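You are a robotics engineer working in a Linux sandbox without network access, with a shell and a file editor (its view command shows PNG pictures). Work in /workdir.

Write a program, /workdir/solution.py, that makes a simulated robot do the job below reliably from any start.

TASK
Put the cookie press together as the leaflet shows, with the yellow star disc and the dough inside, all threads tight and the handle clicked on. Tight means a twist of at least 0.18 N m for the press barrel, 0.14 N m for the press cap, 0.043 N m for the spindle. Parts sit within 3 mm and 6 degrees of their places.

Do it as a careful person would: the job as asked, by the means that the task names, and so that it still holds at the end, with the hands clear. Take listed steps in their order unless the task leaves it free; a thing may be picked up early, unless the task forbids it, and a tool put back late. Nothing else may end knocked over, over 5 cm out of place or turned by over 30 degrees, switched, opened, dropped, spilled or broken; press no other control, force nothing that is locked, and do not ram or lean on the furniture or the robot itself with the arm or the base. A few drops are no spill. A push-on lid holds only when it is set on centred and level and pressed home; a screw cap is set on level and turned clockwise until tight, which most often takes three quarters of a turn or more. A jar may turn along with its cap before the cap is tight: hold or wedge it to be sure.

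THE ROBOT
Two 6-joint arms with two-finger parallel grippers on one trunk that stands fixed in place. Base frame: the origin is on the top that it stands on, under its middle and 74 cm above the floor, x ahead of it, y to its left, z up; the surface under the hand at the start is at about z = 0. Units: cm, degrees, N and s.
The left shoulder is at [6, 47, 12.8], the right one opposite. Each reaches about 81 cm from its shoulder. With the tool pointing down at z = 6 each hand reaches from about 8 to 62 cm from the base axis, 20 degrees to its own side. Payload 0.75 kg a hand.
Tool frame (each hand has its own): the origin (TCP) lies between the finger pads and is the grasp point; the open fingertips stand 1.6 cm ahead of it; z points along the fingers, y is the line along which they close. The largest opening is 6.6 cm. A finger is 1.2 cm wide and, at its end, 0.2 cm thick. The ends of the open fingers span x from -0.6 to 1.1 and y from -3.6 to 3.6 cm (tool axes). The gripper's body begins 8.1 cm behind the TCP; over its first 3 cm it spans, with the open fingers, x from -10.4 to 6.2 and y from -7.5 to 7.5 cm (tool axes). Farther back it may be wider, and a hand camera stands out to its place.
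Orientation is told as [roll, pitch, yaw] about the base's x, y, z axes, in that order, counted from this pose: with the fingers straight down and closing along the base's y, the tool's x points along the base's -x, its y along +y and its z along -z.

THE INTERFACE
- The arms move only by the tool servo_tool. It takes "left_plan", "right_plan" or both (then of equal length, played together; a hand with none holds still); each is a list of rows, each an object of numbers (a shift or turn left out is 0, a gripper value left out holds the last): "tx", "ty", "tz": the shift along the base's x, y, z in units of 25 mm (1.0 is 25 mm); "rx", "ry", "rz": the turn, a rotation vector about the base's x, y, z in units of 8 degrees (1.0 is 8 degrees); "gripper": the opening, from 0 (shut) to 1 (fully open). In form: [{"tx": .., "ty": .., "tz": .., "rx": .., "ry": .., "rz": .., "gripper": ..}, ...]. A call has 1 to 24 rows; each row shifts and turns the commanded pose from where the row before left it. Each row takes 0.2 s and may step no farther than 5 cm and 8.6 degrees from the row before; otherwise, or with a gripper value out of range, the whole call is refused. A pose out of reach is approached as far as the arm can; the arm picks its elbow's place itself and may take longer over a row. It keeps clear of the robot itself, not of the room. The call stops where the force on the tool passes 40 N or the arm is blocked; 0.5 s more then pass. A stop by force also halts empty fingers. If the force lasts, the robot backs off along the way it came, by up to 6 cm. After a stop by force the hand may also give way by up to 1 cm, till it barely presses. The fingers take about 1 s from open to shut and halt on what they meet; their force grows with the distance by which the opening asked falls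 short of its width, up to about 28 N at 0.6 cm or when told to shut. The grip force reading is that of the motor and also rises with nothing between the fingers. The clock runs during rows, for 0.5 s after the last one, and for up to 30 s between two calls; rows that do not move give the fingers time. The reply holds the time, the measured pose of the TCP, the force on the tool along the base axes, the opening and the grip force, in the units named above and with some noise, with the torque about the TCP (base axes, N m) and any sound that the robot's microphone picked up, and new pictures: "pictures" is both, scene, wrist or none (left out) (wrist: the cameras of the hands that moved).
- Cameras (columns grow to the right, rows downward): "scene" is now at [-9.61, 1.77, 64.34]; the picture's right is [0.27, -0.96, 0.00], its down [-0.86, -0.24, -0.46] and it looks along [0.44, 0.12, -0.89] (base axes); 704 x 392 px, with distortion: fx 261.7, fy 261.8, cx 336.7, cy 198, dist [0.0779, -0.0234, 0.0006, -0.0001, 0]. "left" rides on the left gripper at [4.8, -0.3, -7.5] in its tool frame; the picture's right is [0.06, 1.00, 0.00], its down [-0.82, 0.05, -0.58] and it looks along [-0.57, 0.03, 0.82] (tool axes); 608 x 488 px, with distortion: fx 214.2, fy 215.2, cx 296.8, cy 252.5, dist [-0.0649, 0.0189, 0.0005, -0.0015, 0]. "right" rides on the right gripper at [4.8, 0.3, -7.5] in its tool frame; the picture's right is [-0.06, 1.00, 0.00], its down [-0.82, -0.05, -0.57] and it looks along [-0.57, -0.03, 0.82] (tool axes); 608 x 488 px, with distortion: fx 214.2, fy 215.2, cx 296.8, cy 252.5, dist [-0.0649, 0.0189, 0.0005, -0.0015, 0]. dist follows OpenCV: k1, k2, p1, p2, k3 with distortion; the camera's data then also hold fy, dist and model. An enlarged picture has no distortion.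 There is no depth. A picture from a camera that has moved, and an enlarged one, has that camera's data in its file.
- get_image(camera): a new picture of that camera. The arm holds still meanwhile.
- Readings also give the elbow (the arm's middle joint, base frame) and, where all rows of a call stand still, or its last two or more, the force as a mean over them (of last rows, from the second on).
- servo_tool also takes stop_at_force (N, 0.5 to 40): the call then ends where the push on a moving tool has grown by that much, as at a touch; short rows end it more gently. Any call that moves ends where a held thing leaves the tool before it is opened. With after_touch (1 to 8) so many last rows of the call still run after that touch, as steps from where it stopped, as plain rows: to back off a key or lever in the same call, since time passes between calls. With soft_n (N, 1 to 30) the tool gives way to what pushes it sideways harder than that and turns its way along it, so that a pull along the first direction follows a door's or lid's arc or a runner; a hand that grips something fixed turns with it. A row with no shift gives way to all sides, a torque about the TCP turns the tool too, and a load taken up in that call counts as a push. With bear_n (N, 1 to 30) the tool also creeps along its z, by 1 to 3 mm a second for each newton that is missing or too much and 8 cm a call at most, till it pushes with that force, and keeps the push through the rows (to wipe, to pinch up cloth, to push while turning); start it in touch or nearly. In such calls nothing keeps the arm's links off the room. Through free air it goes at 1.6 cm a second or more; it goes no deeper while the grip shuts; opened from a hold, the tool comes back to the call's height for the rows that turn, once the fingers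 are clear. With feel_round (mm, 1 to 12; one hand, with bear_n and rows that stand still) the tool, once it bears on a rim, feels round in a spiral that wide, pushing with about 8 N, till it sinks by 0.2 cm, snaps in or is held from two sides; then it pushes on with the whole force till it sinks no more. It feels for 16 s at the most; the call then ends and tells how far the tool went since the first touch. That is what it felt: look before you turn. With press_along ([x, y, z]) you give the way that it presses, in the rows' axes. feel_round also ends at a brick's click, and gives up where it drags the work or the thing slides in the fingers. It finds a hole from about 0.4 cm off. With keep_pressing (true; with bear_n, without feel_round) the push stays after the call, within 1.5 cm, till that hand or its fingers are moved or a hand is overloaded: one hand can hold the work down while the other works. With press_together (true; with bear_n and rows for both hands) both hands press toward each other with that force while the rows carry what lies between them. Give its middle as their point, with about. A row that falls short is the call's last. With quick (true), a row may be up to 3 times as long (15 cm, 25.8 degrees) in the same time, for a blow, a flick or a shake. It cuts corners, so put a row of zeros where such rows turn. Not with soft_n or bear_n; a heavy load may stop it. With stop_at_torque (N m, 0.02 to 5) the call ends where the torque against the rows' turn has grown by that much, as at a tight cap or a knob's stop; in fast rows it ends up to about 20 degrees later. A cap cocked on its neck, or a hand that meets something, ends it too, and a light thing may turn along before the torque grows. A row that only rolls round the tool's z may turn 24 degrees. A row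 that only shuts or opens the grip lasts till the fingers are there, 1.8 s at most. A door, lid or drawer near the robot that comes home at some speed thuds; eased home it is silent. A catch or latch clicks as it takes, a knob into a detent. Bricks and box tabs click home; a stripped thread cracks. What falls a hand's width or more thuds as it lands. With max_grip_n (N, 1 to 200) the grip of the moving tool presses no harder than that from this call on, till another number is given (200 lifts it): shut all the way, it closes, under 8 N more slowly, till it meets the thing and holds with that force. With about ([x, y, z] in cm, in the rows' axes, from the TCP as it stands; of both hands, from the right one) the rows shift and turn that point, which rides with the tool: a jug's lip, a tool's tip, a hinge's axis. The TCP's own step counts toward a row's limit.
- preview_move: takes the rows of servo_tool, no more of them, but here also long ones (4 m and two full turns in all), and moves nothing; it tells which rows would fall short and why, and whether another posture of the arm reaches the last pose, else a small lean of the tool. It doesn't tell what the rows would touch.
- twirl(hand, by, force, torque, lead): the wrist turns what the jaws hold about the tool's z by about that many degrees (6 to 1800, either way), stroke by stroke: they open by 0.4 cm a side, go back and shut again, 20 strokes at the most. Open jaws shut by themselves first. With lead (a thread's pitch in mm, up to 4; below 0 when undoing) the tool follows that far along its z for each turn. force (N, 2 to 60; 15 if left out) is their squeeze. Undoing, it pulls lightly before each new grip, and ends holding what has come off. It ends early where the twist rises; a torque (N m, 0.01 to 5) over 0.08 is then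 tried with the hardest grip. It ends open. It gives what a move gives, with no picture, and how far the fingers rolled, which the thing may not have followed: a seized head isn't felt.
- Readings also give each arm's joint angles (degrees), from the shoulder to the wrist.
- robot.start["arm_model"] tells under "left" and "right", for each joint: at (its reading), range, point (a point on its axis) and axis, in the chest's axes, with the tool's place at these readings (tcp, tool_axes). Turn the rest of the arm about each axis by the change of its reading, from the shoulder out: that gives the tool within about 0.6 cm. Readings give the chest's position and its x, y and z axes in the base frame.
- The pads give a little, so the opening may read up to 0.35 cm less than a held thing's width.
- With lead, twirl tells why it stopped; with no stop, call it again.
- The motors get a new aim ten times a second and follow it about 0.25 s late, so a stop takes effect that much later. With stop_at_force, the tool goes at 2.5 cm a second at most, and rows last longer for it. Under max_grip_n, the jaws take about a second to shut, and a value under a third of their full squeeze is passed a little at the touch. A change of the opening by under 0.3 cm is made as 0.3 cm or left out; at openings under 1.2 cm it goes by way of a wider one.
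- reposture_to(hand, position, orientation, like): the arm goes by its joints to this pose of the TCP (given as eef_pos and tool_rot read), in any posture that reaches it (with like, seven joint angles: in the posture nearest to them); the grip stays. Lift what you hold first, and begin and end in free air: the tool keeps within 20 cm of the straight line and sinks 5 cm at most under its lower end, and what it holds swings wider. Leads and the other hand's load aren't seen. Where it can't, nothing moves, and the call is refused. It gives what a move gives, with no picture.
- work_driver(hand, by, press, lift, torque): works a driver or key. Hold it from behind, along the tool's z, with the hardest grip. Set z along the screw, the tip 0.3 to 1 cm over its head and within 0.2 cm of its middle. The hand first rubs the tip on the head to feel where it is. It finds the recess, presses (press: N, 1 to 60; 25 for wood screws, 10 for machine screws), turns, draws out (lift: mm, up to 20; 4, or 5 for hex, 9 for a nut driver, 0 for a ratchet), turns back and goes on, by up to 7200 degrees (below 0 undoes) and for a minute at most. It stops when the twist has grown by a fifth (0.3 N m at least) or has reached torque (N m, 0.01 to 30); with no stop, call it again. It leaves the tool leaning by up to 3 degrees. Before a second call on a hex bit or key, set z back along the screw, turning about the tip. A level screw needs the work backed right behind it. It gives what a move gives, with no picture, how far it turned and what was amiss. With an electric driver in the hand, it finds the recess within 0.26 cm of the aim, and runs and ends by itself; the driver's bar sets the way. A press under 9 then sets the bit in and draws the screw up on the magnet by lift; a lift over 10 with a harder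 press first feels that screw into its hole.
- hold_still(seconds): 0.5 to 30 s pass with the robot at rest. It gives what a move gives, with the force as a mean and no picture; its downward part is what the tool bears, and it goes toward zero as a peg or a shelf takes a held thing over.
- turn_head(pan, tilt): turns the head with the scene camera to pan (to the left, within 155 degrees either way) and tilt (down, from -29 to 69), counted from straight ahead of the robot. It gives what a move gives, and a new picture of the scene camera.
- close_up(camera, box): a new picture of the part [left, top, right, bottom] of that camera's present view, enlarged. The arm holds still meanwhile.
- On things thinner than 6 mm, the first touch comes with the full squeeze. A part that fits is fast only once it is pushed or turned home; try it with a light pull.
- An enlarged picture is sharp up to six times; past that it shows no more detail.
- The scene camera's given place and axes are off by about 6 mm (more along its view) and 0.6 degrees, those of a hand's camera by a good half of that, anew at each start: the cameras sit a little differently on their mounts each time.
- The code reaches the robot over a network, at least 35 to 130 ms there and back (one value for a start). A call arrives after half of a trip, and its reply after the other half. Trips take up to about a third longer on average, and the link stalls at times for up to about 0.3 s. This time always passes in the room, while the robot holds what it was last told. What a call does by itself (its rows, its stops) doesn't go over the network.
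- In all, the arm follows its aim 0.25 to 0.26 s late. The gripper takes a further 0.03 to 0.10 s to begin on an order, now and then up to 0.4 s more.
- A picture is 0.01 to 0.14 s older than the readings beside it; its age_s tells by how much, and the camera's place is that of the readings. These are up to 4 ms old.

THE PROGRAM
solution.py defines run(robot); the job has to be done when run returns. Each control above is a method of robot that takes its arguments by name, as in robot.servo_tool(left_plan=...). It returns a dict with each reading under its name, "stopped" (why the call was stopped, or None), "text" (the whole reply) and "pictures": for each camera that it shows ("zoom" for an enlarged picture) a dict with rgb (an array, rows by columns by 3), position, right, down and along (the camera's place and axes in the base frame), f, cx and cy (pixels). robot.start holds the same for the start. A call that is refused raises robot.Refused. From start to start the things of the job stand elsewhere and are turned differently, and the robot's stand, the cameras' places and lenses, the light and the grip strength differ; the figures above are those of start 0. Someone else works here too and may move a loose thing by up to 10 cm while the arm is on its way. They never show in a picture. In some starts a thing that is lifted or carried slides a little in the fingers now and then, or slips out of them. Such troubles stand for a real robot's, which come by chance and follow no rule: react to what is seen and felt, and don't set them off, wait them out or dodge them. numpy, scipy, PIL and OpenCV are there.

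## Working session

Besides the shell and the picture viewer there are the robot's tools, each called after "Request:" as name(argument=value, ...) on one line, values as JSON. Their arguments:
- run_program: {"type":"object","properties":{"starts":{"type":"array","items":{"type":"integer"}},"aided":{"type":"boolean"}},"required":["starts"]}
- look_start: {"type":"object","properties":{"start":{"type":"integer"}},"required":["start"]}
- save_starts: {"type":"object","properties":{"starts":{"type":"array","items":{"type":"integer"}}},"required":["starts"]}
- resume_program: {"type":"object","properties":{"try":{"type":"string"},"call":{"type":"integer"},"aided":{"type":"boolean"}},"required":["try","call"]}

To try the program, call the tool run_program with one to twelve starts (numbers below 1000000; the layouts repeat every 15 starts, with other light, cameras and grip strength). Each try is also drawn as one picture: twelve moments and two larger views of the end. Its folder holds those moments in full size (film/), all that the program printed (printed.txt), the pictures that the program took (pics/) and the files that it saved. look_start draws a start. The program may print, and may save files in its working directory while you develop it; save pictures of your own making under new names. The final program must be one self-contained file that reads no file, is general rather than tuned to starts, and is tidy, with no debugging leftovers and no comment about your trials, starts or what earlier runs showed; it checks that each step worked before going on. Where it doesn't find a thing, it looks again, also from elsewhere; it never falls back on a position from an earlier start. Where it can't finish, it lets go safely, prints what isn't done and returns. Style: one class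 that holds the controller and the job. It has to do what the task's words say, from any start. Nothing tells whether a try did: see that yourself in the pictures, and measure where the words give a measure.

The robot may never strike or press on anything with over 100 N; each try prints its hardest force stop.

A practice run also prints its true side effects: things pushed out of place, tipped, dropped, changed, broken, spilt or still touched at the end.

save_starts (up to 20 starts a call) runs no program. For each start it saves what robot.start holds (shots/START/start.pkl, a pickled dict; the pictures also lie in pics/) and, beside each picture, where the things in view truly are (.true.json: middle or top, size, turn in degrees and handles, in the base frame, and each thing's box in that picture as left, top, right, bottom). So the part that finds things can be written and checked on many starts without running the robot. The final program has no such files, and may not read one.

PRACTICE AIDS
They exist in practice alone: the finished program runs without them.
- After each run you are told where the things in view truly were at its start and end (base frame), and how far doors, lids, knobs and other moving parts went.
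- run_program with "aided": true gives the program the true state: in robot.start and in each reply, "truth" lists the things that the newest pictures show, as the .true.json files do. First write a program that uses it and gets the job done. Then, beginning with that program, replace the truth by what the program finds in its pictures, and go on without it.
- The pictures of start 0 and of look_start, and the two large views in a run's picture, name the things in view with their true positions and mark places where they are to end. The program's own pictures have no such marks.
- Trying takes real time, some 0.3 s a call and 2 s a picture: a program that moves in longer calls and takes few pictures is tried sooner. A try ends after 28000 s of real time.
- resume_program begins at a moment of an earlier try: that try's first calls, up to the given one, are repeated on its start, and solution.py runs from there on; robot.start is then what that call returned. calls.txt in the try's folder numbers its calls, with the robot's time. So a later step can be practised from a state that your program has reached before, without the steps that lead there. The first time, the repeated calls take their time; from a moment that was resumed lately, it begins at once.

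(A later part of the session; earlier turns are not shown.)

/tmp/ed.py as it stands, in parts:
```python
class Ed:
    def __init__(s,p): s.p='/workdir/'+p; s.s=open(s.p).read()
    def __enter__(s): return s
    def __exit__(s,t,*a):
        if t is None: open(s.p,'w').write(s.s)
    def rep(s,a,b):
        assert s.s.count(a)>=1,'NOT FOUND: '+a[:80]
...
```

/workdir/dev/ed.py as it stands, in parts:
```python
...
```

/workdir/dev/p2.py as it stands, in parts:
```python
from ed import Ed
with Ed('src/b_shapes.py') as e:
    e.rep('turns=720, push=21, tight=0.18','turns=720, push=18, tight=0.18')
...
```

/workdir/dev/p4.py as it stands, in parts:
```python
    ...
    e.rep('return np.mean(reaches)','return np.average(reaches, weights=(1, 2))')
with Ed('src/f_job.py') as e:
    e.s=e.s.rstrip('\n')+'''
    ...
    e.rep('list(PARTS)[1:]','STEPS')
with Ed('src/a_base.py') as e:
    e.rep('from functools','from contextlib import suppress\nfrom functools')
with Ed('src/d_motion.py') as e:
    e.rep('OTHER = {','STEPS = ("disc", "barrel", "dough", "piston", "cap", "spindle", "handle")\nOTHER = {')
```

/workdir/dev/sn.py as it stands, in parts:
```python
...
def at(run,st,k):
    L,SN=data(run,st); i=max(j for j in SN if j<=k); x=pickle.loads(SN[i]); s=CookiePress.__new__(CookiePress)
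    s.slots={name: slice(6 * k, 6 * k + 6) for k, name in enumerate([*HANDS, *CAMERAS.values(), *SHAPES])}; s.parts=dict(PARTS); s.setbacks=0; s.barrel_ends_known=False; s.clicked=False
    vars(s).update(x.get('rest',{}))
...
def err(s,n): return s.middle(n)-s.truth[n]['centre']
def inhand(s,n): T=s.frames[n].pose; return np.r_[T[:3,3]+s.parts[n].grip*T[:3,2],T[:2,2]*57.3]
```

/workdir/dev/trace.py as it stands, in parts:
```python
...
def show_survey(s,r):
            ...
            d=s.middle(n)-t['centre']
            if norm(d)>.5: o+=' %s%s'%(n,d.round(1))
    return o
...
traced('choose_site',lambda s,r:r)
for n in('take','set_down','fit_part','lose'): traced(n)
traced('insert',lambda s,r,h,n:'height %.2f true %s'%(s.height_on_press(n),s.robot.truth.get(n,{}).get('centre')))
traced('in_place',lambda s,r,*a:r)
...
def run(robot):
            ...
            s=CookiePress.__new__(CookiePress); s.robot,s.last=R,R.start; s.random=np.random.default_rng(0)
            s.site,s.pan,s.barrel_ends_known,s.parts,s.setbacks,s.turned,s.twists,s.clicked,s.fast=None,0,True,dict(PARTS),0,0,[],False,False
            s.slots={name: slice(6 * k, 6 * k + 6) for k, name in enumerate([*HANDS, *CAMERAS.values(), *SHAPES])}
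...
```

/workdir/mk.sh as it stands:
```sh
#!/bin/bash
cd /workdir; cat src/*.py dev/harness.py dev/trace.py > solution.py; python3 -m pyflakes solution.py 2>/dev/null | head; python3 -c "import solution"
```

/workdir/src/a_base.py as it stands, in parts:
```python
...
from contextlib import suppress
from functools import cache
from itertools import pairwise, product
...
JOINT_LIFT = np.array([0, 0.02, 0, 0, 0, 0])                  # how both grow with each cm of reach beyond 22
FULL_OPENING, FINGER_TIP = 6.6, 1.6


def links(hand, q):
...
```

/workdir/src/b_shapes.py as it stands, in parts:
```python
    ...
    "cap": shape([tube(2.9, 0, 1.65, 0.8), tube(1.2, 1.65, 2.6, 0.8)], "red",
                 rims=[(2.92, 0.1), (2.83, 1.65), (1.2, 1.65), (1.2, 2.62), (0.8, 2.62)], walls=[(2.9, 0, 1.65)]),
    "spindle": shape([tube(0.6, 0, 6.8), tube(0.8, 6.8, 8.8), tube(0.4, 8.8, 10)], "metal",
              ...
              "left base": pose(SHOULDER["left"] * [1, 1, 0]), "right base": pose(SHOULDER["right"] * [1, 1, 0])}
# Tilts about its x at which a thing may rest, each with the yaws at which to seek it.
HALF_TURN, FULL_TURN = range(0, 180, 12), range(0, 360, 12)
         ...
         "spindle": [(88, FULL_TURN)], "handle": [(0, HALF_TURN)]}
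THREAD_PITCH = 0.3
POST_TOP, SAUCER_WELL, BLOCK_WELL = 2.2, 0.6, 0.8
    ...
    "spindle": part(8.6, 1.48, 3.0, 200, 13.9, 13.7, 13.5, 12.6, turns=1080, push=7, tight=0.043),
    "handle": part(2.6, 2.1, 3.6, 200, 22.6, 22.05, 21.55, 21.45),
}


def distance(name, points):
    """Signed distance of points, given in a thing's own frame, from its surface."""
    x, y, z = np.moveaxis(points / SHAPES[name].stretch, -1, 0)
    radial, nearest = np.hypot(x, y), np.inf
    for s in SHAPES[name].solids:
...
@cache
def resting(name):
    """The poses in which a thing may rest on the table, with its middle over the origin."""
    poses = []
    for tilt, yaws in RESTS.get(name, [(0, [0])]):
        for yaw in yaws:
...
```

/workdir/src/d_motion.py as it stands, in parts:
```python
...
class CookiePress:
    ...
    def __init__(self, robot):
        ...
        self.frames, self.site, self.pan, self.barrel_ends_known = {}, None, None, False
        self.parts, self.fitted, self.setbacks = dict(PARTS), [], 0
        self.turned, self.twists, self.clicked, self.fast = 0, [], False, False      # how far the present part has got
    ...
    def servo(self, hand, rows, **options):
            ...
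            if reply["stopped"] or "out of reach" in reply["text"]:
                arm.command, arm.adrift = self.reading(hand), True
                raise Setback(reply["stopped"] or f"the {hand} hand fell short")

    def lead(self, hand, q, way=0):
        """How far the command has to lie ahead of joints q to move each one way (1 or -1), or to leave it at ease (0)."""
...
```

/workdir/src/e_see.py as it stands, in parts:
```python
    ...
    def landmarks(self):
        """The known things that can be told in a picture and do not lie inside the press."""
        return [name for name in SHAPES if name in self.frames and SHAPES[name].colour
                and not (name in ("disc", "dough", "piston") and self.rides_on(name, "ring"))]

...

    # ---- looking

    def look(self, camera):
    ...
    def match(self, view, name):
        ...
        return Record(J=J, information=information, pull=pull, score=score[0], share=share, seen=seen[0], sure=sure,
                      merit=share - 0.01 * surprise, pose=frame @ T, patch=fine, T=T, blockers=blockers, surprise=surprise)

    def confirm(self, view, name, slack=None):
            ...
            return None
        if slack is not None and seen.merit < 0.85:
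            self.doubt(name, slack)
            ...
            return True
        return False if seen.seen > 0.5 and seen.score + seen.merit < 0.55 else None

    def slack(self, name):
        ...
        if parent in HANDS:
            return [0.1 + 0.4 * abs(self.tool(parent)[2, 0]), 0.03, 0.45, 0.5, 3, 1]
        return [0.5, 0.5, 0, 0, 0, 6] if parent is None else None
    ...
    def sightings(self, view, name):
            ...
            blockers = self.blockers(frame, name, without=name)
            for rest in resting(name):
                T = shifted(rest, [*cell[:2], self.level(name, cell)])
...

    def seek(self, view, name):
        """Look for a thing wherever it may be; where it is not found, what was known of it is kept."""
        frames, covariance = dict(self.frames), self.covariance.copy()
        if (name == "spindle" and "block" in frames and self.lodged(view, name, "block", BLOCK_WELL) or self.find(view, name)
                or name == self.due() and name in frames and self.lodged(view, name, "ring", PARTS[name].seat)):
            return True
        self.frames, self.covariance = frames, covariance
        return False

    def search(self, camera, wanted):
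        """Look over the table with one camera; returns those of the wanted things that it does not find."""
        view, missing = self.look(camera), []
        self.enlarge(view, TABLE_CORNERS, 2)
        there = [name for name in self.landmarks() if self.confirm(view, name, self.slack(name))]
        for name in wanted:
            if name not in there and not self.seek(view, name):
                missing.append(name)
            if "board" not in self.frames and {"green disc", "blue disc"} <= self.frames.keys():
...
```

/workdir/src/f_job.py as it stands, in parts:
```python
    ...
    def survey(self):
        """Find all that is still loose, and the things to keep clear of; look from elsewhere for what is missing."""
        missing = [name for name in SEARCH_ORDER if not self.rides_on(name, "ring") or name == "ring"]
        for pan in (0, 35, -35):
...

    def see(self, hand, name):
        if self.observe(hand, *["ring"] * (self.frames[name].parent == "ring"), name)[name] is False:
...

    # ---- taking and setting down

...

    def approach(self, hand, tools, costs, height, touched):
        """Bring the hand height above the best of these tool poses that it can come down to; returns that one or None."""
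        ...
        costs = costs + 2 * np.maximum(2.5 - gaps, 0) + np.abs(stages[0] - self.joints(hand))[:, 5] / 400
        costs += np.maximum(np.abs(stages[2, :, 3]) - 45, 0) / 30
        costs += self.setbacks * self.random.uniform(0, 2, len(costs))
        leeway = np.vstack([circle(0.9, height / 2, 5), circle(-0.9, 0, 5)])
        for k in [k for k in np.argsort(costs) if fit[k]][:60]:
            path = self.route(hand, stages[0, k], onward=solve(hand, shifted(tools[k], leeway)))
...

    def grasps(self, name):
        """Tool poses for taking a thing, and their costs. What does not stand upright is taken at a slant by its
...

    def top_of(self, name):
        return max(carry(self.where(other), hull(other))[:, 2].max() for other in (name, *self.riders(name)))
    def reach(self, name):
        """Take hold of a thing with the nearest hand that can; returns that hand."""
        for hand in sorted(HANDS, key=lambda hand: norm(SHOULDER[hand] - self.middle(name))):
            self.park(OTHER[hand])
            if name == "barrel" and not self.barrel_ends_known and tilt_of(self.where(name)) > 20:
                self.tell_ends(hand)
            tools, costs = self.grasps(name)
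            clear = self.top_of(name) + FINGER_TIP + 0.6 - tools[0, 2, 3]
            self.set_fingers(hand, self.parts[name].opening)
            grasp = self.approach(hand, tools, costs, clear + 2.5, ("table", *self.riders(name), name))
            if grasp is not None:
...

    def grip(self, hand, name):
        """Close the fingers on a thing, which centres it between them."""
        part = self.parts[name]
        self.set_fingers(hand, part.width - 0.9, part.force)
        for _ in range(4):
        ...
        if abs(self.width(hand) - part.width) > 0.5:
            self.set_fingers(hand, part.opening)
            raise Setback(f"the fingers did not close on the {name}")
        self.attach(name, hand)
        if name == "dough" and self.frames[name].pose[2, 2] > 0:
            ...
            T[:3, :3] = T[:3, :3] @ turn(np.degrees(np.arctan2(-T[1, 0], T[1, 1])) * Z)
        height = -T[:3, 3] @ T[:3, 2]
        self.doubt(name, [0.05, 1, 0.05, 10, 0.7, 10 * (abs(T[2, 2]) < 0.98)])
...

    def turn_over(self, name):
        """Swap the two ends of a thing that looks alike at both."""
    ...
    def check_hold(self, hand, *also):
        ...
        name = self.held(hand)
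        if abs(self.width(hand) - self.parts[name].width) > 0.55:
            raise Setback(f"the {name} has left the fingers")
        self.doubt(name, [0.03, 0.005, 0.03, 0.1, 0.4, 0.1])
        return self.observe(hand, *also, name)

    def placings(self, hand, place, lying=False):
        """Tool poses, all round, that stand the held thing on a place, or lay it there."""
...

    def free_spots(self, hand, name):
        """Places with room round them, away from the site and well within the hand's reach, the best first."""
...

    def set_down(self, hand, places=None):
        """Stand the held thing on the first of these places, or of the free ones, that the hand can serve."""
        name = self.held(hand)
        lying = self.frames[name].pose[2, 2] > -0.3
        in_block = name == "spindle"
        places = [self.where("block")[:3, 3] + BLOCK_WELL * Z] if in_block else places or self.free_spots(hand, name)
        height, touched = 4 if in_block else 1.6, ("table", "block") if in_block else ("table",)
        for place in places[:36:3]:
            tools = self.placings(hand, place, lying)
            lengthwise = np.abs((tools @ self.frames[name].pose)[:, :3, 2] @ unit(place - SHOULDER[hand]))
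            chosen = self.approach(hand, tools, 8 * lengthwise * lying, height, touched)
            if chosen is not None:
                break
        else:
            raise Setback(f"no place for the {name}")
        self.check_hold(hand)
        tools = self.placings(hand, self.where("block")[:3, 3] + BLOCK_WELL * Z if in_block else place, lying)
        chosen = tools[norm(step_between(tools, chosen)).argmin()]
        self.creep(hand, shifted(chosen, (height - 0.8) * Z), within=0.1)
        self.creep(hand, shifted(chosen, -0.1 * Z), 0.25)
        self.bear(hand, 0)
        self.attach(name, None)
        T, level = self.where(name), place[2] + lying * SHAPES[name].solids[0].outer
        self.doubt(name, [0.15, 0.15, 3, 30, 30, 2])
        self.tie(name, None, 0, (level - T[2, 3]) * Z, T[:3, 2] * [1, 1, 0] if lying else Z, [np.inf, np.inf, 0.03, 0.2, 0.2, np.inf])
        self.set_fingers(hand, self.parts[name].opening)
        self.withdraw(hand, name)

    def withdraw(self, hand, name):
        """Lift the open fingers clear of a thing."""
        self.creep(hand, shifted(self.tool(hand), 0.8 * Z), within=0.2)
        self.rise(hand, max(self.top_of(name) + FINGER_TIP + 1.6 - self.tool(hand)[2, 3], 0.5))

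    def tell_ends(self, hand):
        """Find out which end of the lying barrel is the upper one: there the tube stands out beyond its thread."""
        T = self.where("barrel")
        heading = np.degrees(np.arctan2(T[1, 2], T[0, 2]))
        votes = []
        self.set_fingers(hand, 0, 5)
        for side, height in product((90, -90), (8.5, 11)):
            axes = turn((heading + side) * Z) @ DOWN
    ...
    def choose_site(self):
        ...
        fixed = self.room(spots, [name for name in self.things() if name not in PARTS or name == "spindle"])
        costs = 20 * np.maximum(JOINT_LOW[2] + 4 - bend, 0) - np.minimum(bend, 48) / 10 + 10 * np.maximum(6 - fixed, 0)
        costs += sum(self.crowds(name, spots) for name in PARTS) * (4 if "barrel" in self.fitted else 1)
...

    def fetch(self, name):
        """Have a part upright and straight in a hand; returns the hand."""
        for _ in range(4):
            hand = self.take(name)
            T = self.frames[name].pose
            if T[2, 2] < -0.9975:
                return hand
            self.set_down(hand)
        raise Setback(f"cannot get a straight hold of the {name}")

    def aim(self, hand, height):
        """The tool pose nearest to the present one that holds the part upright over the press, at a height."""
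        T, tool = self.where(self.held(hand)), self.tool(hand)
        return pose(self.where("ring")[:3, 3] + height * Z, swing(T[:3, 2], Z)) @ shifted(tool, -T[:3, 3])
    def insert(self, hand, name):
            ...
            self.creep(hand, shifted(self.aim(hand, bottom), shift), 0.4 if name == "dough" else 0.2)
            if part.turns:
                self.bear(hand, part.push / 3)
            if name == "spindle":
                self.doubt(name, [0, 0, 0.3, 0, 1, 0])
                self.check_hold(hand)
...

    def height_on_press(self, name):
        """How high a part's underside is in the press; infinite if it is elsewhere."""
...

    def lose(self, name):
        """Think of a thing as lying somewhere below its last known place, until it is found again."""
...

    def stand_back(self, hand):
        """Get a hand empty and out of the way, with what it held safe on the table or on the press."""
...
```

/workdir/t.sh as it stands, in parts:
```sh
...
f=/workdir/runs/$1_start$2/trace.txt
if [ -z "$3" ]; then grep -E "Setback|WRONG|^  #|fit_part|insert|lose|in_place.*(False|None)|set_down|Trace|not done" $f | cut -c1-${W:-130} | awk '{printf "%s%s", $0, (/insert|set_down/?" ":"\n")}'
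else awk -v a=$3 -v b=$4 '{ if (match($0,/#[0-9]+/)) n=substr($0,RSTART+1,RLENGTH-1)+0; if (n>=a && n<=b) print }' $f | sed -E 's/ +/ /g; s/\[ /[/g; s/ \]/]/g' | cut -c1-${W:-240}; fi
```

View /workdir/pics/m.png

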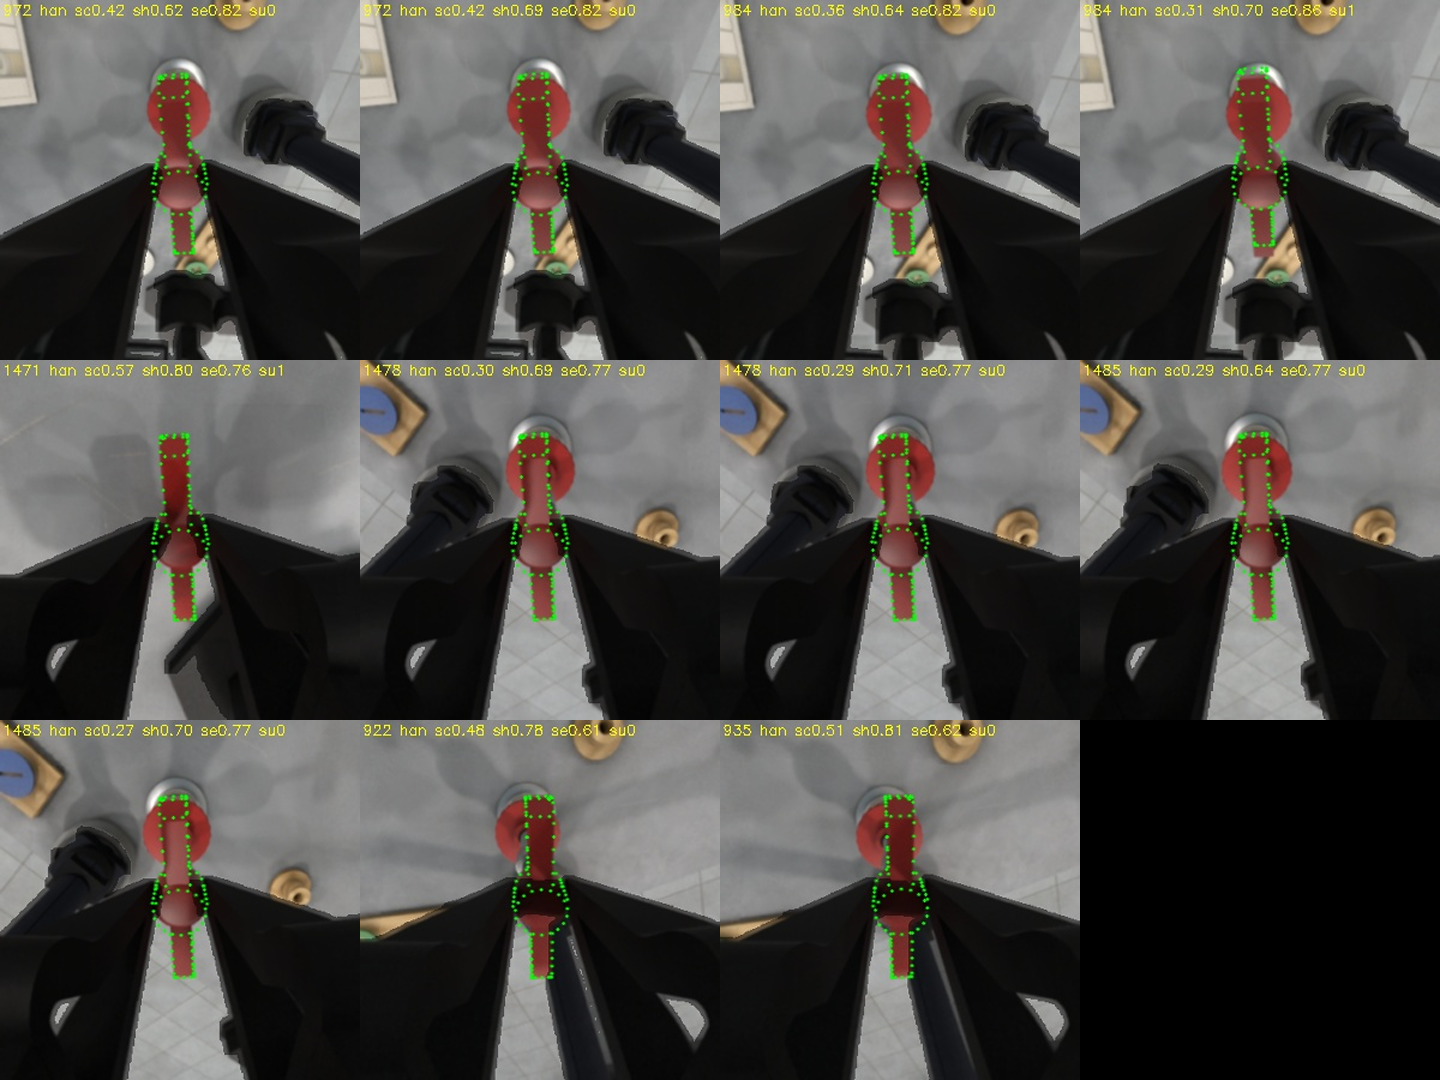

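```bash
cd /workdir/dev && cat > slide2.py <<'EOF'
from sn import *
import sys,sn,copy
rng=np.random.default_rng(int(sys.argv[1])); out=[]
conf0=CookiePress.confirm
def confirm(s,view,name,slack=None):
    if name!=N: return conf0(s,view,name,slack)
    keep=copy.deepcopy((s.frames,s.covariance,s.arms))
    def reset(): s.frames,s.covariance,s.arms=copy.deepcopy(keep)
    def one(d,ang,wide):
        reset(); s.frames[N].pose=pose(d,turn(ang*Y))@s.frames[N].pose
        if wide: s.doubt(N,slack)
        m=s.match(view,N)
        if m is None: return None
        s.correct(m.J,m.information,m.pull)
        form='gripped dough' if N=='dough' else N
        e=drawn(m.patch,form,m.T,m.blockers); miss,w,free=snap(m.patch,e,.08)
        fs=scores(m.patch,form,m.T,m.blockers,square(0))[0][0]
        return [m.share,m.score,m.surprise,(w*np.exp(-(miss/.04)**2/2)).sum()/max(free.sum(),8),fs,m.seen,*(s.where(N)[:3,3]-s.where('ring')[:3,3]),inhand(s,N)[3]]
    for t in range(4):
        d=np.r_[rng.normal()*.05,0,-rng.uniform(.2,.8)]*(t>0); ang=rng.normal()*1.5*(t>0)
        out.append((KEY,N,d[2],ang,one(d,ang,0),one(d,ang,1)))
CookiePress.confirm=confirm
for a in sys.argv[2:]:
    run,st=a.split(':'); L,SN=data(run,st); cnt={}
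    for k in sorted(SN):
        s=at(run,st,k)
        if s.fn!='observe' or s.args[0] not in HANDS: continue
        N=s.held(s.args[0]); KEY=(a,k)
        if not N or N not in s.args or 'ring' not in s.args or N=='ring': continue
        cnt[N]=cnt.get(N,0)+1
        if cnt[N]<=2: go(s)
pickle.dump(out,open('/tmp/sl%s.pkl'%sys.argv[1],'wb'))
EOF
sed -i 's/return \[0.1 + 0.4 \* abs(self.tool(parent)\[2, 0\]), 0.03, 0.45, 0.5, 3, 1\]/return [0.07 + 0.4 * abs(self.tool(parent)[2, 0]), 0.02, 0.45, 0.3, 2, 1]/' ../src/e_see.py
(python3 slide2.py 0 046:31 046:34 044:36 044:30 & python3 slide2.py 1 046:38 043:3 042:5 042:2; wait)
cat > slide3.py <<'EOF'
import pickle,numpy as np
np.set_printoptions(precision=2,suppress=True,linewidth=200)
D=[d for f in (0,1) for d in pickle.load(open('/tmp/sl%d.pkl'%f,'rb')) if d[4] and d[5]]
ref={d[0]:np.array(d[4]) for d in D if d[2]==0}
for n in 'disc barrel dough piston cap spindle handle'.split():
    z=np.array([np.array(d[5])-d[4] for d in D if d[1]==n and d[2]==0]); p=[d for d in D if d[1]==n and d[2]!=0 and d[0] in ref]
    g=np.array([np.array(d[5])-d[4] for d in p]); e=np.array([np.array(d[5])-ref[d[0]] for d in p])
    bad=lambda e:(np.hypot(e[:,6],e[:,7])>.1)|(abs(e[:,8])>.15)
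    print(n,'still',len(z),'wide wrong',bad(z).sum(),'| slid',len(p),'wide wrong',bad(e).sum())
    for r in z[bad(z)]: print('    false',r[:6],r[6:])
    print('    true gain min',g[:,:5].min(0),'p15',np.percentile(g[:,:5],15,axis=0),'med',np.median(g[:,:5],0))
EOF
python3 slide3.py
```

```text
disc still 16 wide wrong 0 | slid 48 wide wrong 0
    true gain min [ 0.1  -0.02 -0.7   0.08 -0.01] p15 [0.32 0.05 0.59 0.35 0.22] med [0.45 0.21 1.77 0.46 0.36]
barrel still 16 wide wrong 0 | slid 48 wide wrong 0
    true gain min [ -0.    -0.03 -40.44   0.    -0.  ] p15 [  0.01  -0.   -18.72   0.02   0.  ] med [ 0.13  0.02 -9.71  0.12  0.04]
dough still 12 wide wrong 3 | slid 36 wide wrong 5
    false [ 0.01  0.03  0.8   0.02  0.03 -0.04] [ 0.03 -0.01  0.28 -0.69]
    false [ 0.1   0.01  0.81  0.08  0.01 -0.03] [ 0.03 -0.01  0.29 -0.68]
    false [ 0.05 -0.1   1.08 -0.04 -0.11 -0.04] [-0.03  0.01  0.44 -0.49]
    true gain min [-0.03 -0.05 -3.11 -0.01 -0.02] p15 [ 0.09  0.02 -0.35  0.13  0.07] med [0.2  0.09 0.92 0.19 0.12]
piston still 12 wide wrong 0 | slid 36 wide wrong 10
    true gain min [ 0.08 -0.12 -0.48  0.01 -0.02] p15 [ 0.17 -0.03  0.29  0.1   0.01] med [0.3  0.01 1.04 0.2  0.04]
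cap still 12 wide wrong 0 | slid 36 wide wrong 0
    true gain min [ 0.05 -0.   -7.59  0.06  0.02] p15 [0.26 0.04 0.22 0.24 0.12] med [0.4  0.14 1.36 0.34 0.29]
spindle still 10 wide wrong 2 | slid 30 wide wrong 1
    false [-0.04 -0.    0.37 -0.07 -0.08 -0.01] [-0.04 -0.01 -0.2   0.44]
    false [-0.08 -0.05  0.42 -0.09 -0.1   0.02] [-0.05 -0.01 -0.24  0.48]
    true gain min [ 0.06 -0.06 -0.52  0.07  0.03] p15 [0.17 0.   0.02 0.19 0.09] med [0.27 0.1  1.65 0.24 0.18]
handle still 10 wide wrong 5 | slid 30 wide wrong 14
    false [ 0.1  -0.05  0.07  0.02 -0.04  0.  ] [-0.   -0.01  0.16 -0.03]
    false [ 0.09 -0.06  0.02  0.06 -0.03 -0.01] [-0.01  0.02  0.18  0.49]
    false [0.12 0.03 0.7  0.06 0.06 0.01] [ 0.01  0.01 -0.35  0.15]
    false [0.13 0.05 1.48 0.08 0.07 0.02] [-0.   -0.   -0.33  1.35]
    false [-0.01 -0.09  0.6  -0.01 -0.01  0.01] [ 0.03  0.11 -0.26 -1.08]
    true gain min [ 0.03  0.01 -0.05 -0.    0.05] p15 [0.11 0.04 0.7  0.09 0.08] med [0.16 0.07 1.74 0.15 0.13]
```

```bash
cd /workdir/dev && cat >> slide3.py <<'EOF'
print('----')
for ws,wc,mg,skip in [(.01,0,.08,.85),(.02,0,.08,.85),(.02,0,.05,.85),(.02,0,.05,2),(.02,1,.06,2),(.02,1,.1,2),(.03,1,.08,2),(.02,.5,.07,2)]:
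    o=''
    for n in 'disc barrel dough piston cap spindle handle'.split():
        c=[0,0]
        for d in D:
            if d[1]!=n or d[0] not in ref: continue
            m=lambda r:r[0]+wc*r[1]-ws*r[2]
            e=np.array(d[5] if m(d[4])<skip and m(d[5])>m(d[4])+mg else d[4])-ref[d[0]]
            c[int(d[2]!=0)]+=int(np.hypot(e[6],e[7])>.1 or abs(e[8])>.15)
        o+=' %s %s'%(n[:3],c)
    print(ws,wc,mg,skip,o)
EOF
python3 slide3.py | sed -n '/----/,$p'
```

```text
----
0.01 0 0.08 0.85  dis [0, 0] bar [0, 6] dou [1, 9] pis [0, 10] cap [0, 0] spi [0, 2] han [4, 17]
0.02 0 0.08 0.85  dis [0, 0] bar [0, 3] dou [1, 9] pis [0, 10] cap [0, 0] spi [0, 2] han [4, 18]
0.02 0 0.05 0.85  dis [0, 0] bar [0, 3] dou [1, 8] pis [0, 10] cap [0, 0] spi [0, 1] han [4, 15]
0.02 0 0.05 2  dis [0, 0] bar [0, 3] dou [1, 8] pis [0, 10] cap [0, 0] spi [0, 1] han [4, 15]
0.02 1 0.06 2  dis [0, 0] bar [0, 3] dou [1, 6] pis [0, 10] cap [0, 0] spi [0, 2] han [2, 14]
0.02 1 0.1 2  dis [0, 0] bar [0, 5] dou [0, 6] pis [0, 11] cap [0, 0] spi [0, 2] han [2, 16]
0.03 1 0.08 2  dis [0, 0] bar [0, 3] dou [1, 6] pis [0, 10] cap [0, 0] spi [0, 2] han [2, 15]
0.02 0.5 0.07 2  dis [0, 0] bar [0, 3] dou [1, 7] pis [0, 10] cap [0, 0] spi [0, 2] han [3, 15]
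```

```bash
cd /workdir/dev && cat > /tmp/e1.py <<'EOF'
from ed import Ed
with Ed('src/e_see.py') as e:
    e.rep("merit=share - 0.01 * surprise,","merit=score[0] + share - 0.02 * surprise,")
    e.rep("if slack is not None and seen.merit < 0.85:","if slack is not None and not (seen.sure and seen.share > 0.85):")
    e.rep("seen.score + seen.merit < 0.55","seen.merit < 0.55")
EOF
PYTHONPATH=. python3 /tmp/e1.py
cat > /tmp/t.py <<'EOF'
from sn import *
for run,st,ks in (('046','39',(489,511)),('046','31',(383,719,837)),('046','34',(780,1153,1307)),('046','38',(287,654,784))):
  for k in ks:
    o=''
    for dz in (0,-1):
        if k==511 and dz: continue
        s=at(run,st,k); s.frames['ring'].pose[2,3]+=dz; s.doubt('ring',[.15,.15,.6,1,1,0]); r=go(s)
        o+=' | %s %s'%([r[n] for n in s.args[1:]],err(s,'ring'))
    print(st,k,s.args[1:],o)
EOF
PYTHONPATH=. python3 /tmp/t.py
```

```text
Traceback (most recent call last):
  File "/tmp/t.py", line 1, in <module>
    from sn import *
  File "/workdir/dev/sn.py", line 2, in <module>
    import gzip,pickle,sys,os,cv2,numpy as np,functools,glob
ModuleNotFoundError: No module named 'cv2'
```

```bash
cd /workdir/dev && python3 - < /tmp/t.py
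```

```text
39 489 ('ring', 'barrel')  | [True, True] [-0.12 -0.08 -0.02] | [True, True] [-0.11 -0.06 -0.15]
39 511 ('ring', 'barrel')  | [True, True] [-0.17 -0.15 -0.1 ]
31 383 ('ring', 'barrel')  | [True, True] [-0.3   0.07 -0.08] | [True, True] [-0.29  0.11 -0.22]
31 719 ('ring', 'barrel', 'cap')  | [True, True, True] [-0.32  0.13  0.03] | [True, True, True] [-0.33  0.12 -0.09]
31 837 ('ring', 'cap', 'spindle')  | [True, True, True] [-0.32  0.08 -0.11] | [True, True, True] [-0.33  0.07 -0.22]
34 780 ('ring', 'barrel')  | [True, True] [ 0.05  0.05 -0.09] | [True, True] [ 0.06  0.07 -0.25]
34 1153 ('ring', 'barrel', 'cap')  | [True, True, True] [-0.08  0.07  0.03] | [True, True, True] [-0.1   0.05 -0.09]
34 1307 ('ring', 'cap', 'spindle')  | [True, True, True] [-0.   -0.   -0.01] | [True, True, True] [-0.02 -0.01 -0.14]
38 287 ('ring', 'barrel')  | [True, True] [-0.09 -0.06 -0.04] | [True, True] [-0.08 -0.03 -0.15]
38 654 ('ring', 'barrel', 'cap')  | [True, True, True] [-0.14 -0.15  0.02] | [True, True, True] [-0.15 -0.16 -0.09]
38 784 ('ring', 'cap', 'spindle')  | [True, True, True] [-0.13 -0.1  -0.09] | [True, True, True] [-0.14 -0.11 -0.2 ]
```

```bash
cd /workdir && cp -r src /tmp/src_046 && cd dev && python3 - <<'EOF'
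from ed import Ed
with Ed('src/a_base.py') as e:
    e.rep("from functools import cache","from functools import cache, partial")
with Ed('src/b_shapes.py') as e:
    e.span("# Tilts about its x at which","THREAD_PITCH =",'''# Tilts about its x at which a thing may rest, each with the yaws at which to seek it; more of them after a fall.
HALF_TURN, FULL_TURN = range(0, 180, 12), range(0, 360, 12)
RESTS = {"leaflet": [(0, range(-130, -49, 8))], "barrel": [(0, [0]), (90, HALF_TURN)], "dough": [(0, [0]), (90, HALF_TURN)],
         "spindle": [(88, FULL_TURN)], "handle": [(0, HALF_TURN)]}
TUMBLES = {"piston": [(180, [0]), (129, FULL_TURN[::2]), (90, FULL_TURN[::2])], "cap": [(180, [0]), (90, FULL_TURN[::2])],
           "handle": [(180, HALF_TURN), (90, FULL_TURN)]}
''')
    e.rep('''    "handle": part(2.6, 2.1, 3.6, 200, 22.6, 22.05, 21.55, 21.45),
}
''','''    "handle": part(2.6, 2.1, 3.6, 200, 22.6, 22.05, 21.55, 21.45),
}
# How a part is taken that does not stand upright; here grip is the point of its axis that comes between the pads.
ASLANT = {"ring": part(2.0, 5.76, 6.6, 20), "disc": part(0.2, 4.8, 6.4, 15), "barrel": part(5.25, 4.8, 6.6, 200),
          "dough": part(3.6, 3.5, 5.3, 5), "piston": part(0.7, 4.1, 6.0, 15), "cap": part(0.95, 5.7, 6.6, 20),
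          "spindle": part(7.8, 1.4, 3.4, 200), "handle": part(1.15, 2.15, 3.4, 200)}
LONG = ("barrel", "dough", "spindle")
''')
    e.rep("rims=[(2.92, 0.1), (2.83, 1.65), (1.2, 1.65), (1.2, 2.62), (0.8, 2.62)]","rims=[(2.92, 0.1), (2.83, 1.65), (1.2, 1.65), (1.2, 2.62), (0.8, 2.62)]")
    e.rep("def resting(name):","def resting(name, fallen):")
    e.rep("for tilt, yaws in RESTS.get(name, [(0, [0])]):","for tilt, yaws in RESTS.get(name, [(0, [0])]) + fallen * TUMBLES.get(name, []):")
with Ed('src/d_motion.py') as e:
    e.rep("self.parts, self.fitted, self.setbacks = dict(PARTS), [], 0","self.fitted, self.lost, self.hold, self.setbacks = [], set(), None, 0")
    e.rep('''                arm.command, arm.adrift = self.reading(hand), True
''','''                arm.command, arm.adrift = self.reading(hand), True
                if "left the tool" in reply["text"] and self.held(hand):
                    self.lose(self.held(hand))
''')
with Ed('src/e_see.py') as e:
    e.rep("if name in self.frames and SHAPES[name].colour\n","if name in self.frames.keys() - self.lost and SHAPES[name].colour\n")
    e.rep("for rest in resting(name):","for rest in resting(name, name in self.frames):")
    e.span("    def seek","    def search",'''    def seek(self, view, name):
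        """Look for a thing wherever it may be; where it is not found, what was known of it is kept."""
        searches = [partial(self.find, view, name)]
        if name == "spindle" and "block" in self.frames:
            searches.insert(0, partial(self.lodged, view, name, "block", BLOCK_WELL))
        if name == self.due() and {name, "ring"} <= self.frames.keys():
            near = norm((self.middle(name) - self.middle("ring"))[:2]) < 3
            searches.insert(0 if near else 2, partial(self.lodged, view, name, "ring", PARTS[name].seat))
        for search in searches:
            known = dict(self.frames), self.covariance.copy()
            if search():
                self.lost.discard(name)
                return True
            self.frames, self.covariance = known
        return False

''')
    e.rep('''    # ---- looking
''','''    def settle(self, name, level=0.0):
        """Take in that a thing now rests at a level: upright, or on its side if it is nearer to that."""
        T = self.where(name)
        lying = tilt_of(T) > 60
        self.doubt(name, [0.15, 0.15, 3, 30, 30, 2])
        self.tie(name, None, 0, (level + lying * SHAPES[name].solids[0].outer - T[2, 3]) * Z,
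                 T[:3, 2] * [1, 1, 0] if lying else Z, [np.inf, np.inf, 0.03, 0.2, 0.2, np.inf])

    def lose(self, name):
        """Think of a thing as standing somewhere below its last known place, until it is found again."""
        T = self.where(name)
        self.put(name, pose(self.middle(name) * [1, 1, 0], swing(T[:3, 2], Z) @ T[:3, :3]), np.zeros(6))
        self.lost.add(name)

    # ---- looking
''')
with Ed('src/f_job.py') as e:
    e.span("    def see(","    # ---- taking and setting down",'''    def see(self, hand, name, *also):
        """Look closely at a thing, and at others with it. A thing that is missed is sought anew, unless that has often been tried."""
        found = self.observe(hand, *["ring"] * (self.frames[name].parent == "ring"), *also, name)
        if found[name] is False and self.setbacks < ATTEMPTS / 2:
            self.lost.add(name)
            raise Setback(f"the {name} is not where it was")
        return found

''')
    e.span("    def approach(","        costs += np.maximum(np.abs(stages",'''    def descents(self, hand, tools, height, touched, load=()):
        """For coming down to each tool pose from a height: the joints on the way, the least gap, and whether it can be done."""
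        stages = solve(hand, shifted(tools, np.outer([height, height / 2, 0], Z)[:, None]))
        gaps = self.clearance(hand, stages, self.width(hand), load, touched).min(0)
        return stages, gaps, in_range(stages).all(0) & (np.abs(stages[0] - stages[2]).max(-1) < 40) & (gaps > 0.2)

    def approach(self, hand, tools, costs, height, touched):
        """Bring the hand height above the best of these tool poses that it can come down to; returns that one or None."""
        stages, gaps, possible = self.descents(hand, tools, height, touched, self.load(hand))
        costs = costs + 2 * np.maximum(2.5 - gaps, 0) + np.abs(stages[0] - self.joints(hand))[:, 5] / 400
''')
    e.rep("if fit[k]][:60]","if possible[k]][:60]")
    e.span("    def grasps(","    def top_of",'''    def straight_grasps(self, name):
        """Tool poses for taking an upright thing, with their costs."""
        T = self.where(name)
        grip = 1.6 if name == "disc" and T[2, 3] < POST_TOP - 0.4 else self.hold.grip
        leans = [0 * Y, 15 * Y, -15 * Y, 30 * Y, -30 * Y] + [10 * X, -10 * X] * (name == "handle")
        for yaw, lean in product((-10, 0, 10, 170, 180, 190) if name == "handle" else range(0, 360, 10), leans):
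            pivot = pose((grip - 1 + norm(lean) / 75) * Z, turn(yaw * Z) @ turn(lean) @ DOWN)
            yield T @ pivot @ pose(-Z), 6 * lean.any() + norm(lean) / 10 + (name == "handle" and yaw % 180 != 0)

    def righting_grasps(self, name):
        """The same for a thing that is not upright. It is taken at a slant, so that leaning the hand the other way turns it
        by a quarter turn; failing that from above, to be laid down anew. The handle's wings allow no slant."""
        T = self.where(name)
        way = T[:3, 0] if name == "handle" else T[:3, 2]
        yaws = FULL_TURN if abs(way[2]) > 0.94 else (0, 180) if name == "dough" else (0,)
        centre = carry(T, self.hold.grip * Z[None])[0] + 0.2 * Z
        for yaw, lean, flip in product(yaws, (0,) if name == "handle" else (45, 37, 53, 0), (0, 180)):
            heading = np.degrees(np.arctan2(way[1], way[0])) + yaw
            tool = pose(centre, turn(heading * Z) @ turn(lean * Y) @ turn((180 - flip) * Z) @ DOWN)
            tool = tool if name in ("barrel", "dough") else tool @ pose((-0.25, 0, -1))
            lowest = carry(tool, FINGER_CORNERS)[:, 2].min() - self.level(name, centre)
            yield shifted(tool, max(0.25 - lowest, 0) * Z), (abs(lean - 45) / 8 if lean else 30) + flip / 90

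''')
    e.rep('''        for hand in sorted(HANDS, key=lambda hand: norm(SHOULDER[hand] - self.middle(name))):
            self.park(OTHER[hand])
            if name == "barrel" and not self.barrel_ends_known and tilt_of(self.where(name)) > 20:
                self.tell_ends(hand)
            tools, costs = self.grasps(name)
            clear = self.top_of(name) + FINGER_TIP + 0.6 - tools[0, 2, 3]
            self.set_fingers(hand, self.parts[name].opening)
''','''        upright = tilt_of(self.where(name)) < 20
        self.hold = (PARTS if upright else ASLANT)[name]
        for top in self.topmost() * (name == "ring"):
            self.hold = Record(**vars(PARTS[top]) | {"grip": PARTS[top].seat + PARTS[top].grip})
        for hand in sorted(HANDS, key=lambda hand: norm(SHOULDER[hand] - self.middle(name))):
            self.park(OTHER[hand])
            if name == "barrel" and not self.barrel_ends_known and not upright:
                self.tell_ends(hand)
            tools, costs = map(np.array, zip(*(self.straight_grasps if upright else self.righting_grasps)(name)))
            clear = self.top_of(name) + FINGER_TIP + 0.6 - tools[0, 2, 3]
            self.set_fingers(hand, self.hold.opening)
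''')
    e.rep('''    def grip(self, hand, name):
        """Close the fingers on a thing, which centres it between them."""
        part = self.parts[name]
''','''    def topmost(self):
        """The part that was last screwed on, if any, as a list."""
        return [name for name in self.fitted if PARTS[name].turns][-1:]

    def grip(self, hand, name):
        """Close the fingers on a thing, which centres it between them."""
        part = self.hold
''')
    e.rep('''            self.set_fingers(hand, part.opening)
            raise''','''            self.set_fingers(hand, part.opening)
            self.lost.add(name)
            raise''')
    e.span("        height = -T[:3, 3] @ T[:3, 2]","    def turn_over",'''        endwise = abs(T[1, 2]) > 0.7
        height = part.grip if endwise else -T[:3, 3] @ T[:3, 2]
        self.doubt(name, [0.05, 1, 0.05, 10, 0.7, 10 * (abs(T[2, 2]) < 0.98)])
        self.tie(name, hand, height, -(T[:3, 3] + height * T[:3, 2]) * Y, T[:3, 2] * (Y if endwise else X + Z),
                 [np.inf, 0.04, np.inf, 0.7, np.inf, 0.7 if abs(T[2, 2]) < 0.98 else np.inf])

''')
    e.rep("self.parts[name].width","self.hold.width")
    e.rep("return self.observe(hand, *also, name)","return self.see(hand, name, *also)")
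    e.span("    def placings","    def free_spots",'''    def placings(self, hand, place):
        """Tool poses, all round, that put the held thing on a place: upright if the hand can lean so far; else a long
        thing on its side, and a short one as nearly upright as it gets, to tip over from there."""
        name = self.held(hand)
        T = self.frames[name].pose
        up, middle = T[:3, 2], carry(T, SHAPES[name].middle[None])[0]
        if up[2] > -0.5:
            aside = 1.45 * Y if name == "handle" else 1.15 * X
            up = unit(-Z + (up * up[2] if name in LONG else np.copysign(aside, up)))
        foot = middle - up * ((middle - carry(T, hull(name))) @ up).max()
        axes = about(Z, np.arange(0, 360, 10)) @ DOWN @ swing(up, -Z)
        return pose(place - axes @ foot, axes)

''')
    e.span("    def set_down","    def tell_ends",'''    def set_down(self, hand, places=None):
        """Put the held thing on the first of these places, or of the free ones, that the hand can serve. The spindle
        stands only in its block, and what has to lie is laid so that the hand can take it again at a slant."""
        name = self.held(hand)
        axis = self.frames[name].pose[:3, 2]
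        stands = axis[2] <= -0.5
        in_block = name == "spindle" and stands
        places = [self.where("block")[:3, 3] + BLOCK_WELL * Z] if in_block else places or self.free_spots(hand, name)
        height, touched = 4 if in_block else 1.6, ("table", "block") if in_block else ("table",)
        for place in places[:36:3] + places[36::25]:
            tools = self.placings(hand, place)
            if name in LONG and not stands:
                slanted = tools @ pose(axes=swing(Z, Z - axis) @ turn(180 * (axis[0] < 0) * Z))
                _, gaps, possible = self.descents(hand, slanted, 7, touched)
                tools = tools[possible & (gaps > 1)]
            chosen = self.approach(hand, tools, np.zeros(len(tools)), height, touched) if len(tools) else None
            if chosen is not None:
                break
        else:
            raise Setback(f"no place for the {name}")
        self.check_hold(hand, *["block"] * in_block, strict=False)
        tools = self.placings(hand, self.where("block")[:3, 3] + BLOCK_WELL * Z if in_block else place)
        chosen = tools[norm(step_between(tools, chosen)).argmin()]
        self.creep(hand, shifted(chosen, (height - 0.8) * Z), within=0.1)
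        self.creep(hand, shifted(chosen, -0.1 * Z), 0.25)
        self.bear(hand, 0)
        self.attach(name, None)
        self.set_fingers(hand, self.hold.opening)
        if stands or name in LONG:
            self.settle(name, place[2])
        else:
            self.lost.add(name)
            self.creep(hand, self.tool(hand) @ pose(-2.5 * Z), within=0.3)
        self.withdraw(hand, name)

    def withdraw(self, hand, name):
        """Lift the open fingers clear of a thing."""
        self.creep(hand, shifted(self.tool(hand), 0.8 * Z), within=0.2)
        self.rise(hand, max(self.top_of(name) + FINGER_TIP + 1.6 - self.tool(hand)[2, 3], 0.5))

''')
    e.rep('''        self.check_hold(hand, *["block"] * in_block, strict=False)
''','''        self.observe(hand, *["block"] * in_block, name)
''')
    e.span("    def fetch","    def aim",'''    def fetch(self, name):
        """Have a part upright and straight in a hand; returns the hand."""
        for _ in range(6):
            hand = self.take(name)
            if self.frames[name].pose[2, 2] < -0.9975 and self.hold is PARTS[name]:
                return hand
            self.set_down(hand)
            if self.lost:
                self.park(hand)
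                self.survey()
        raise Setback(f"cannot get a straight hold of the {name}")

''')
    e.span('''            if name == "spindle":
                self.doubt(name, [0, 0, 0.3''',"    def height_on_press",'''            if name == "spindle" or self.height_on_press(name) > part.entered:
                self.doubt(name, [0, 0, 0.3, 0, 1, 0])
                self.check_hold(hand)
            if self.height_on_press(name) < part.entered or self.caught(hand):
                return
        raise Setback(f"the {name} does not go in")

    def caught(self, hand):
        """Lift the held part a little. If the press comes along, its thread has caught after all: set it back, and say so."""
        landed = self.tool(hand)
        self.creep(hand, shifted(landed, max(1, PARTS[self.held(hand)].rim + 0.7 - self.where(self.held(hand))[2, 3]) * Z))
        self.doubt("ring", [0.15, 0.15, 0.6, 1, 1, 0])
        self.observe(hand, "ring", *self.topmost())
        lifted = self.where("ring")[2, 3] > 0.45
        self.settle("ring")
        if lifted:
            self.creep(hand, shifted(landed, -0.2 * Z), 0.2)
        return lifted

    def line_up(self, hand, doubt, gap, shift=0.0):
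        """Look at the held part and the press, and bring the one over the other with a gap."""
        name = self.held(hand)
        self.doubt("ring", [doubt, doubt, 0, 0, 0, 0])
        found = self.check_hold(hand, "ring", *self.topmost())
        if not any(found.get(other) for other in ("ring", *self.fitted)):
            raise Setback("the press is not where it was")
        self.creep(hand, shifted(self.aim(hand, PARTS[name].rim + gap), shift), 0.3)

''')
    e.rep('''        if part.turns:
            self.parts["ring"] = Record(**vars(part) | {"grip": part.seat + part.grip})
''','')
    e.span("    def lose(","    def stand_back",'')
    e.rep("costs = 20 * np.maximum(JOINT_LOW[2] + 4 - bend, 0)","bend[0] += 2.5\n        costs = 20 * np.maximum(JOINT_LOW[2] + 4 - bend, 0)")
with Ed('src/a_base.py') as e:
    e.rep("FULL_OPENING, FINGER_TIP = 6.6, 1.6\n","FULL_OPENING, FINGER_TIP = 6.6, 1.6\nFINGER_CORNERS = np.array([(-0.6, 0, FINGER_TIP), (1.1, 0, FINGER_TIP)])\n")
with Ed('dev/trace.py') as e:
    e.rep("s.parts[n].grip","s.hold.grip")
    e.rep("s.site,s.pan,s.barrel_ends_known,s.parts,","s.lost,s.hold=set(),None; s.site,s.pan,s.barrel_ends_known,s.parts,")
    e.rep("for n in('take','set_down','fit_part','lose'): traced(n)","for n in('take','set_down','fit_part','lose'): traced(n)\ntraced('caught',lambda s,r,h:r)")
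    e.rep("""if norm(d)>.5: o+=' %s%s'%(n,d.round(1))""","""dt=tilt_of(s.where(n))-abs(t['tilt'])
            if norm(d)>.5 or abs(dt)>8 or n in TUMBLES and t['tilt']>8: o+=' %s%s tilt %.0f/%s'%(n,d.round(1),tilt_of(s.where(n)),t['tilt'])""")
with Ed('dev/sn.py') as e:
    e.rep("s.parts[n].grip","PARTS[n].grip"); e.rep("s.clicked=False","s.clicked=False; s.lost=set()")
EOF
cd .. && grep -n "self.parts" src/*.py; ./mk.sh; python3 - <<'EOF'
import sys; sys.path.insert(0,'dev')
from sn import *
# check the slanted follow-up pose against righting_grasps
s=at('046','39',386); h='left'; s.hold=ASLANT['barrel']; axis=s.frames['barrel'].pose[:3,2]
sl=s.tool(h)@pose(axes=swing(Z,Z-axis)@turn(180*(axis[0]<0)*Z))
for T,c in s.righting_grasps('barrel'): print(c,step_between(sl,T).round(1))
print(axis, s.truth['barrel'])
EOF
```

```text
0.0 [ 0.  -0.1  0.2 -0.6  0.2  0. ]
2.0 [   0.    -0.1    0.2   12.2 -126.  -127.7]
1.0 [ 0.  -0.1  0.2  7.4  1.   0. ]
3.0 [   0.    -0.1    0.2   11.3 -116.8 -136.3]
1.0 [ 0.  -0.1  0.2 -8.5 -0.5 -0. ]
3.0 [   0.    -0.1    0.2   12.9 -134.5 -118.6]
30.0 [ 0.  -0.1  0.2 44.2  4.4  0.1]
32.0 [   0.    -0.1    0.2    6.8  -67.7 -166.5]
[ 1.   -0.    0.01] {'name': 'press barrel', 'centre': [22.2, 9.6, 3.8], 'size': [5.0, 5.0, 10.5], 'yaw': -150.0, 'tilt': 90, 'foot_top_z': [1.3, 6.4]}
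```

```bash
cd /workdir/dev && python3 - <<'EOF'
from ed import Ed
with Ed('src/f_job.py') as e:
    e.rep('''if not self.rides_on(name, "ring") or name == "ring"]''','''if not self.rides_on(name, "ring") or name in ("ring", *self.lost)]''')
EOF
cat > exp.py <<'EOF'
# test bed for recovery: let go of each part on its way to the press, then get a straight hold of it again
follow0=CookiePress.follow
def follow(s,h,path):
    n=s.held(h)
    if not(getattr(s,'inject',0) and n): return follow0(s,h,path)
    s.inject=0; k=int(RNG.uniform(.3,.9)*len(path))+1
    servo1=s.servo
    def sv(hand,rows,**o):
        rows=[dict(r) for r in rows[:-1]]; rows[max(len(rows)-2,0)]['gripper']=min((s.width(h)+1.2)/6.6,1); servo1(hand,rows,**o)
    s.servo=sv
    try: follow0(s,h,path[:k+1])
    finally: del s.servo
    print('LET GO',n,'at',s.where(n)[:3,3]); s.lose(n); s.servo(h,[{}]*3)
    t=s.robot.truth.get(n); print('LANDED',n,t['centre'],t['tilt'])
    raise Setback('let go')
CookiePress.follow=follow
def trial(s,n,drop):
    s.prepare() if not hasattr(s,'prep') else 0; s.prep=1
    h=s.fetch(n); print('GOT',n)
    if not drop: return s.set_down(h)
    s.inject=1
    with suppress(Setback): s.approach(h,s.placings(h,s.where('ring')[:3,3]+(PARTS[n].rim+.2)*Z),np.zeros(36),1.3,('ring',))
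def assemble(s):
    global RNG; RNG=np.random.default_rng(int(abs(s.last['left_eef_pos'][0])*100))
    for h in HANDS: s.fold_away(h)
    for h in HANDS: s.persist(s.calibrate,h)
    for n in ('handle','cap','piston','spindle'): s.persist(trial,s,n,True)
    for n in ('handle','cap','piston','spindle'):
        try: s.persist(trial,s,n,False)
        except Setback as e: print('FAILED',n)
CookiePress.assemble=assemble
ATTEMPTS=3
def survey(s):
    missing=[name for name in SEARCH_ORDER]
    if s.pan!=0: s.face(0)
    missing=s.search('scene',missing)
    if missing: print('MISSING',[(n,s.robot.truth[n]['centre'],s.robot.truth[n]['tilt']) for n in missing])
CookiePress.survey=survey; traced('survey',show_survey)
EOF
cd .. && sed -i 's/Setback|WRONG|/Setback|WRONG|LANDED|GOT|FAILED|MISSING|caught|/' t.sh && ./mkx.sh
```

```text
(no output)
```

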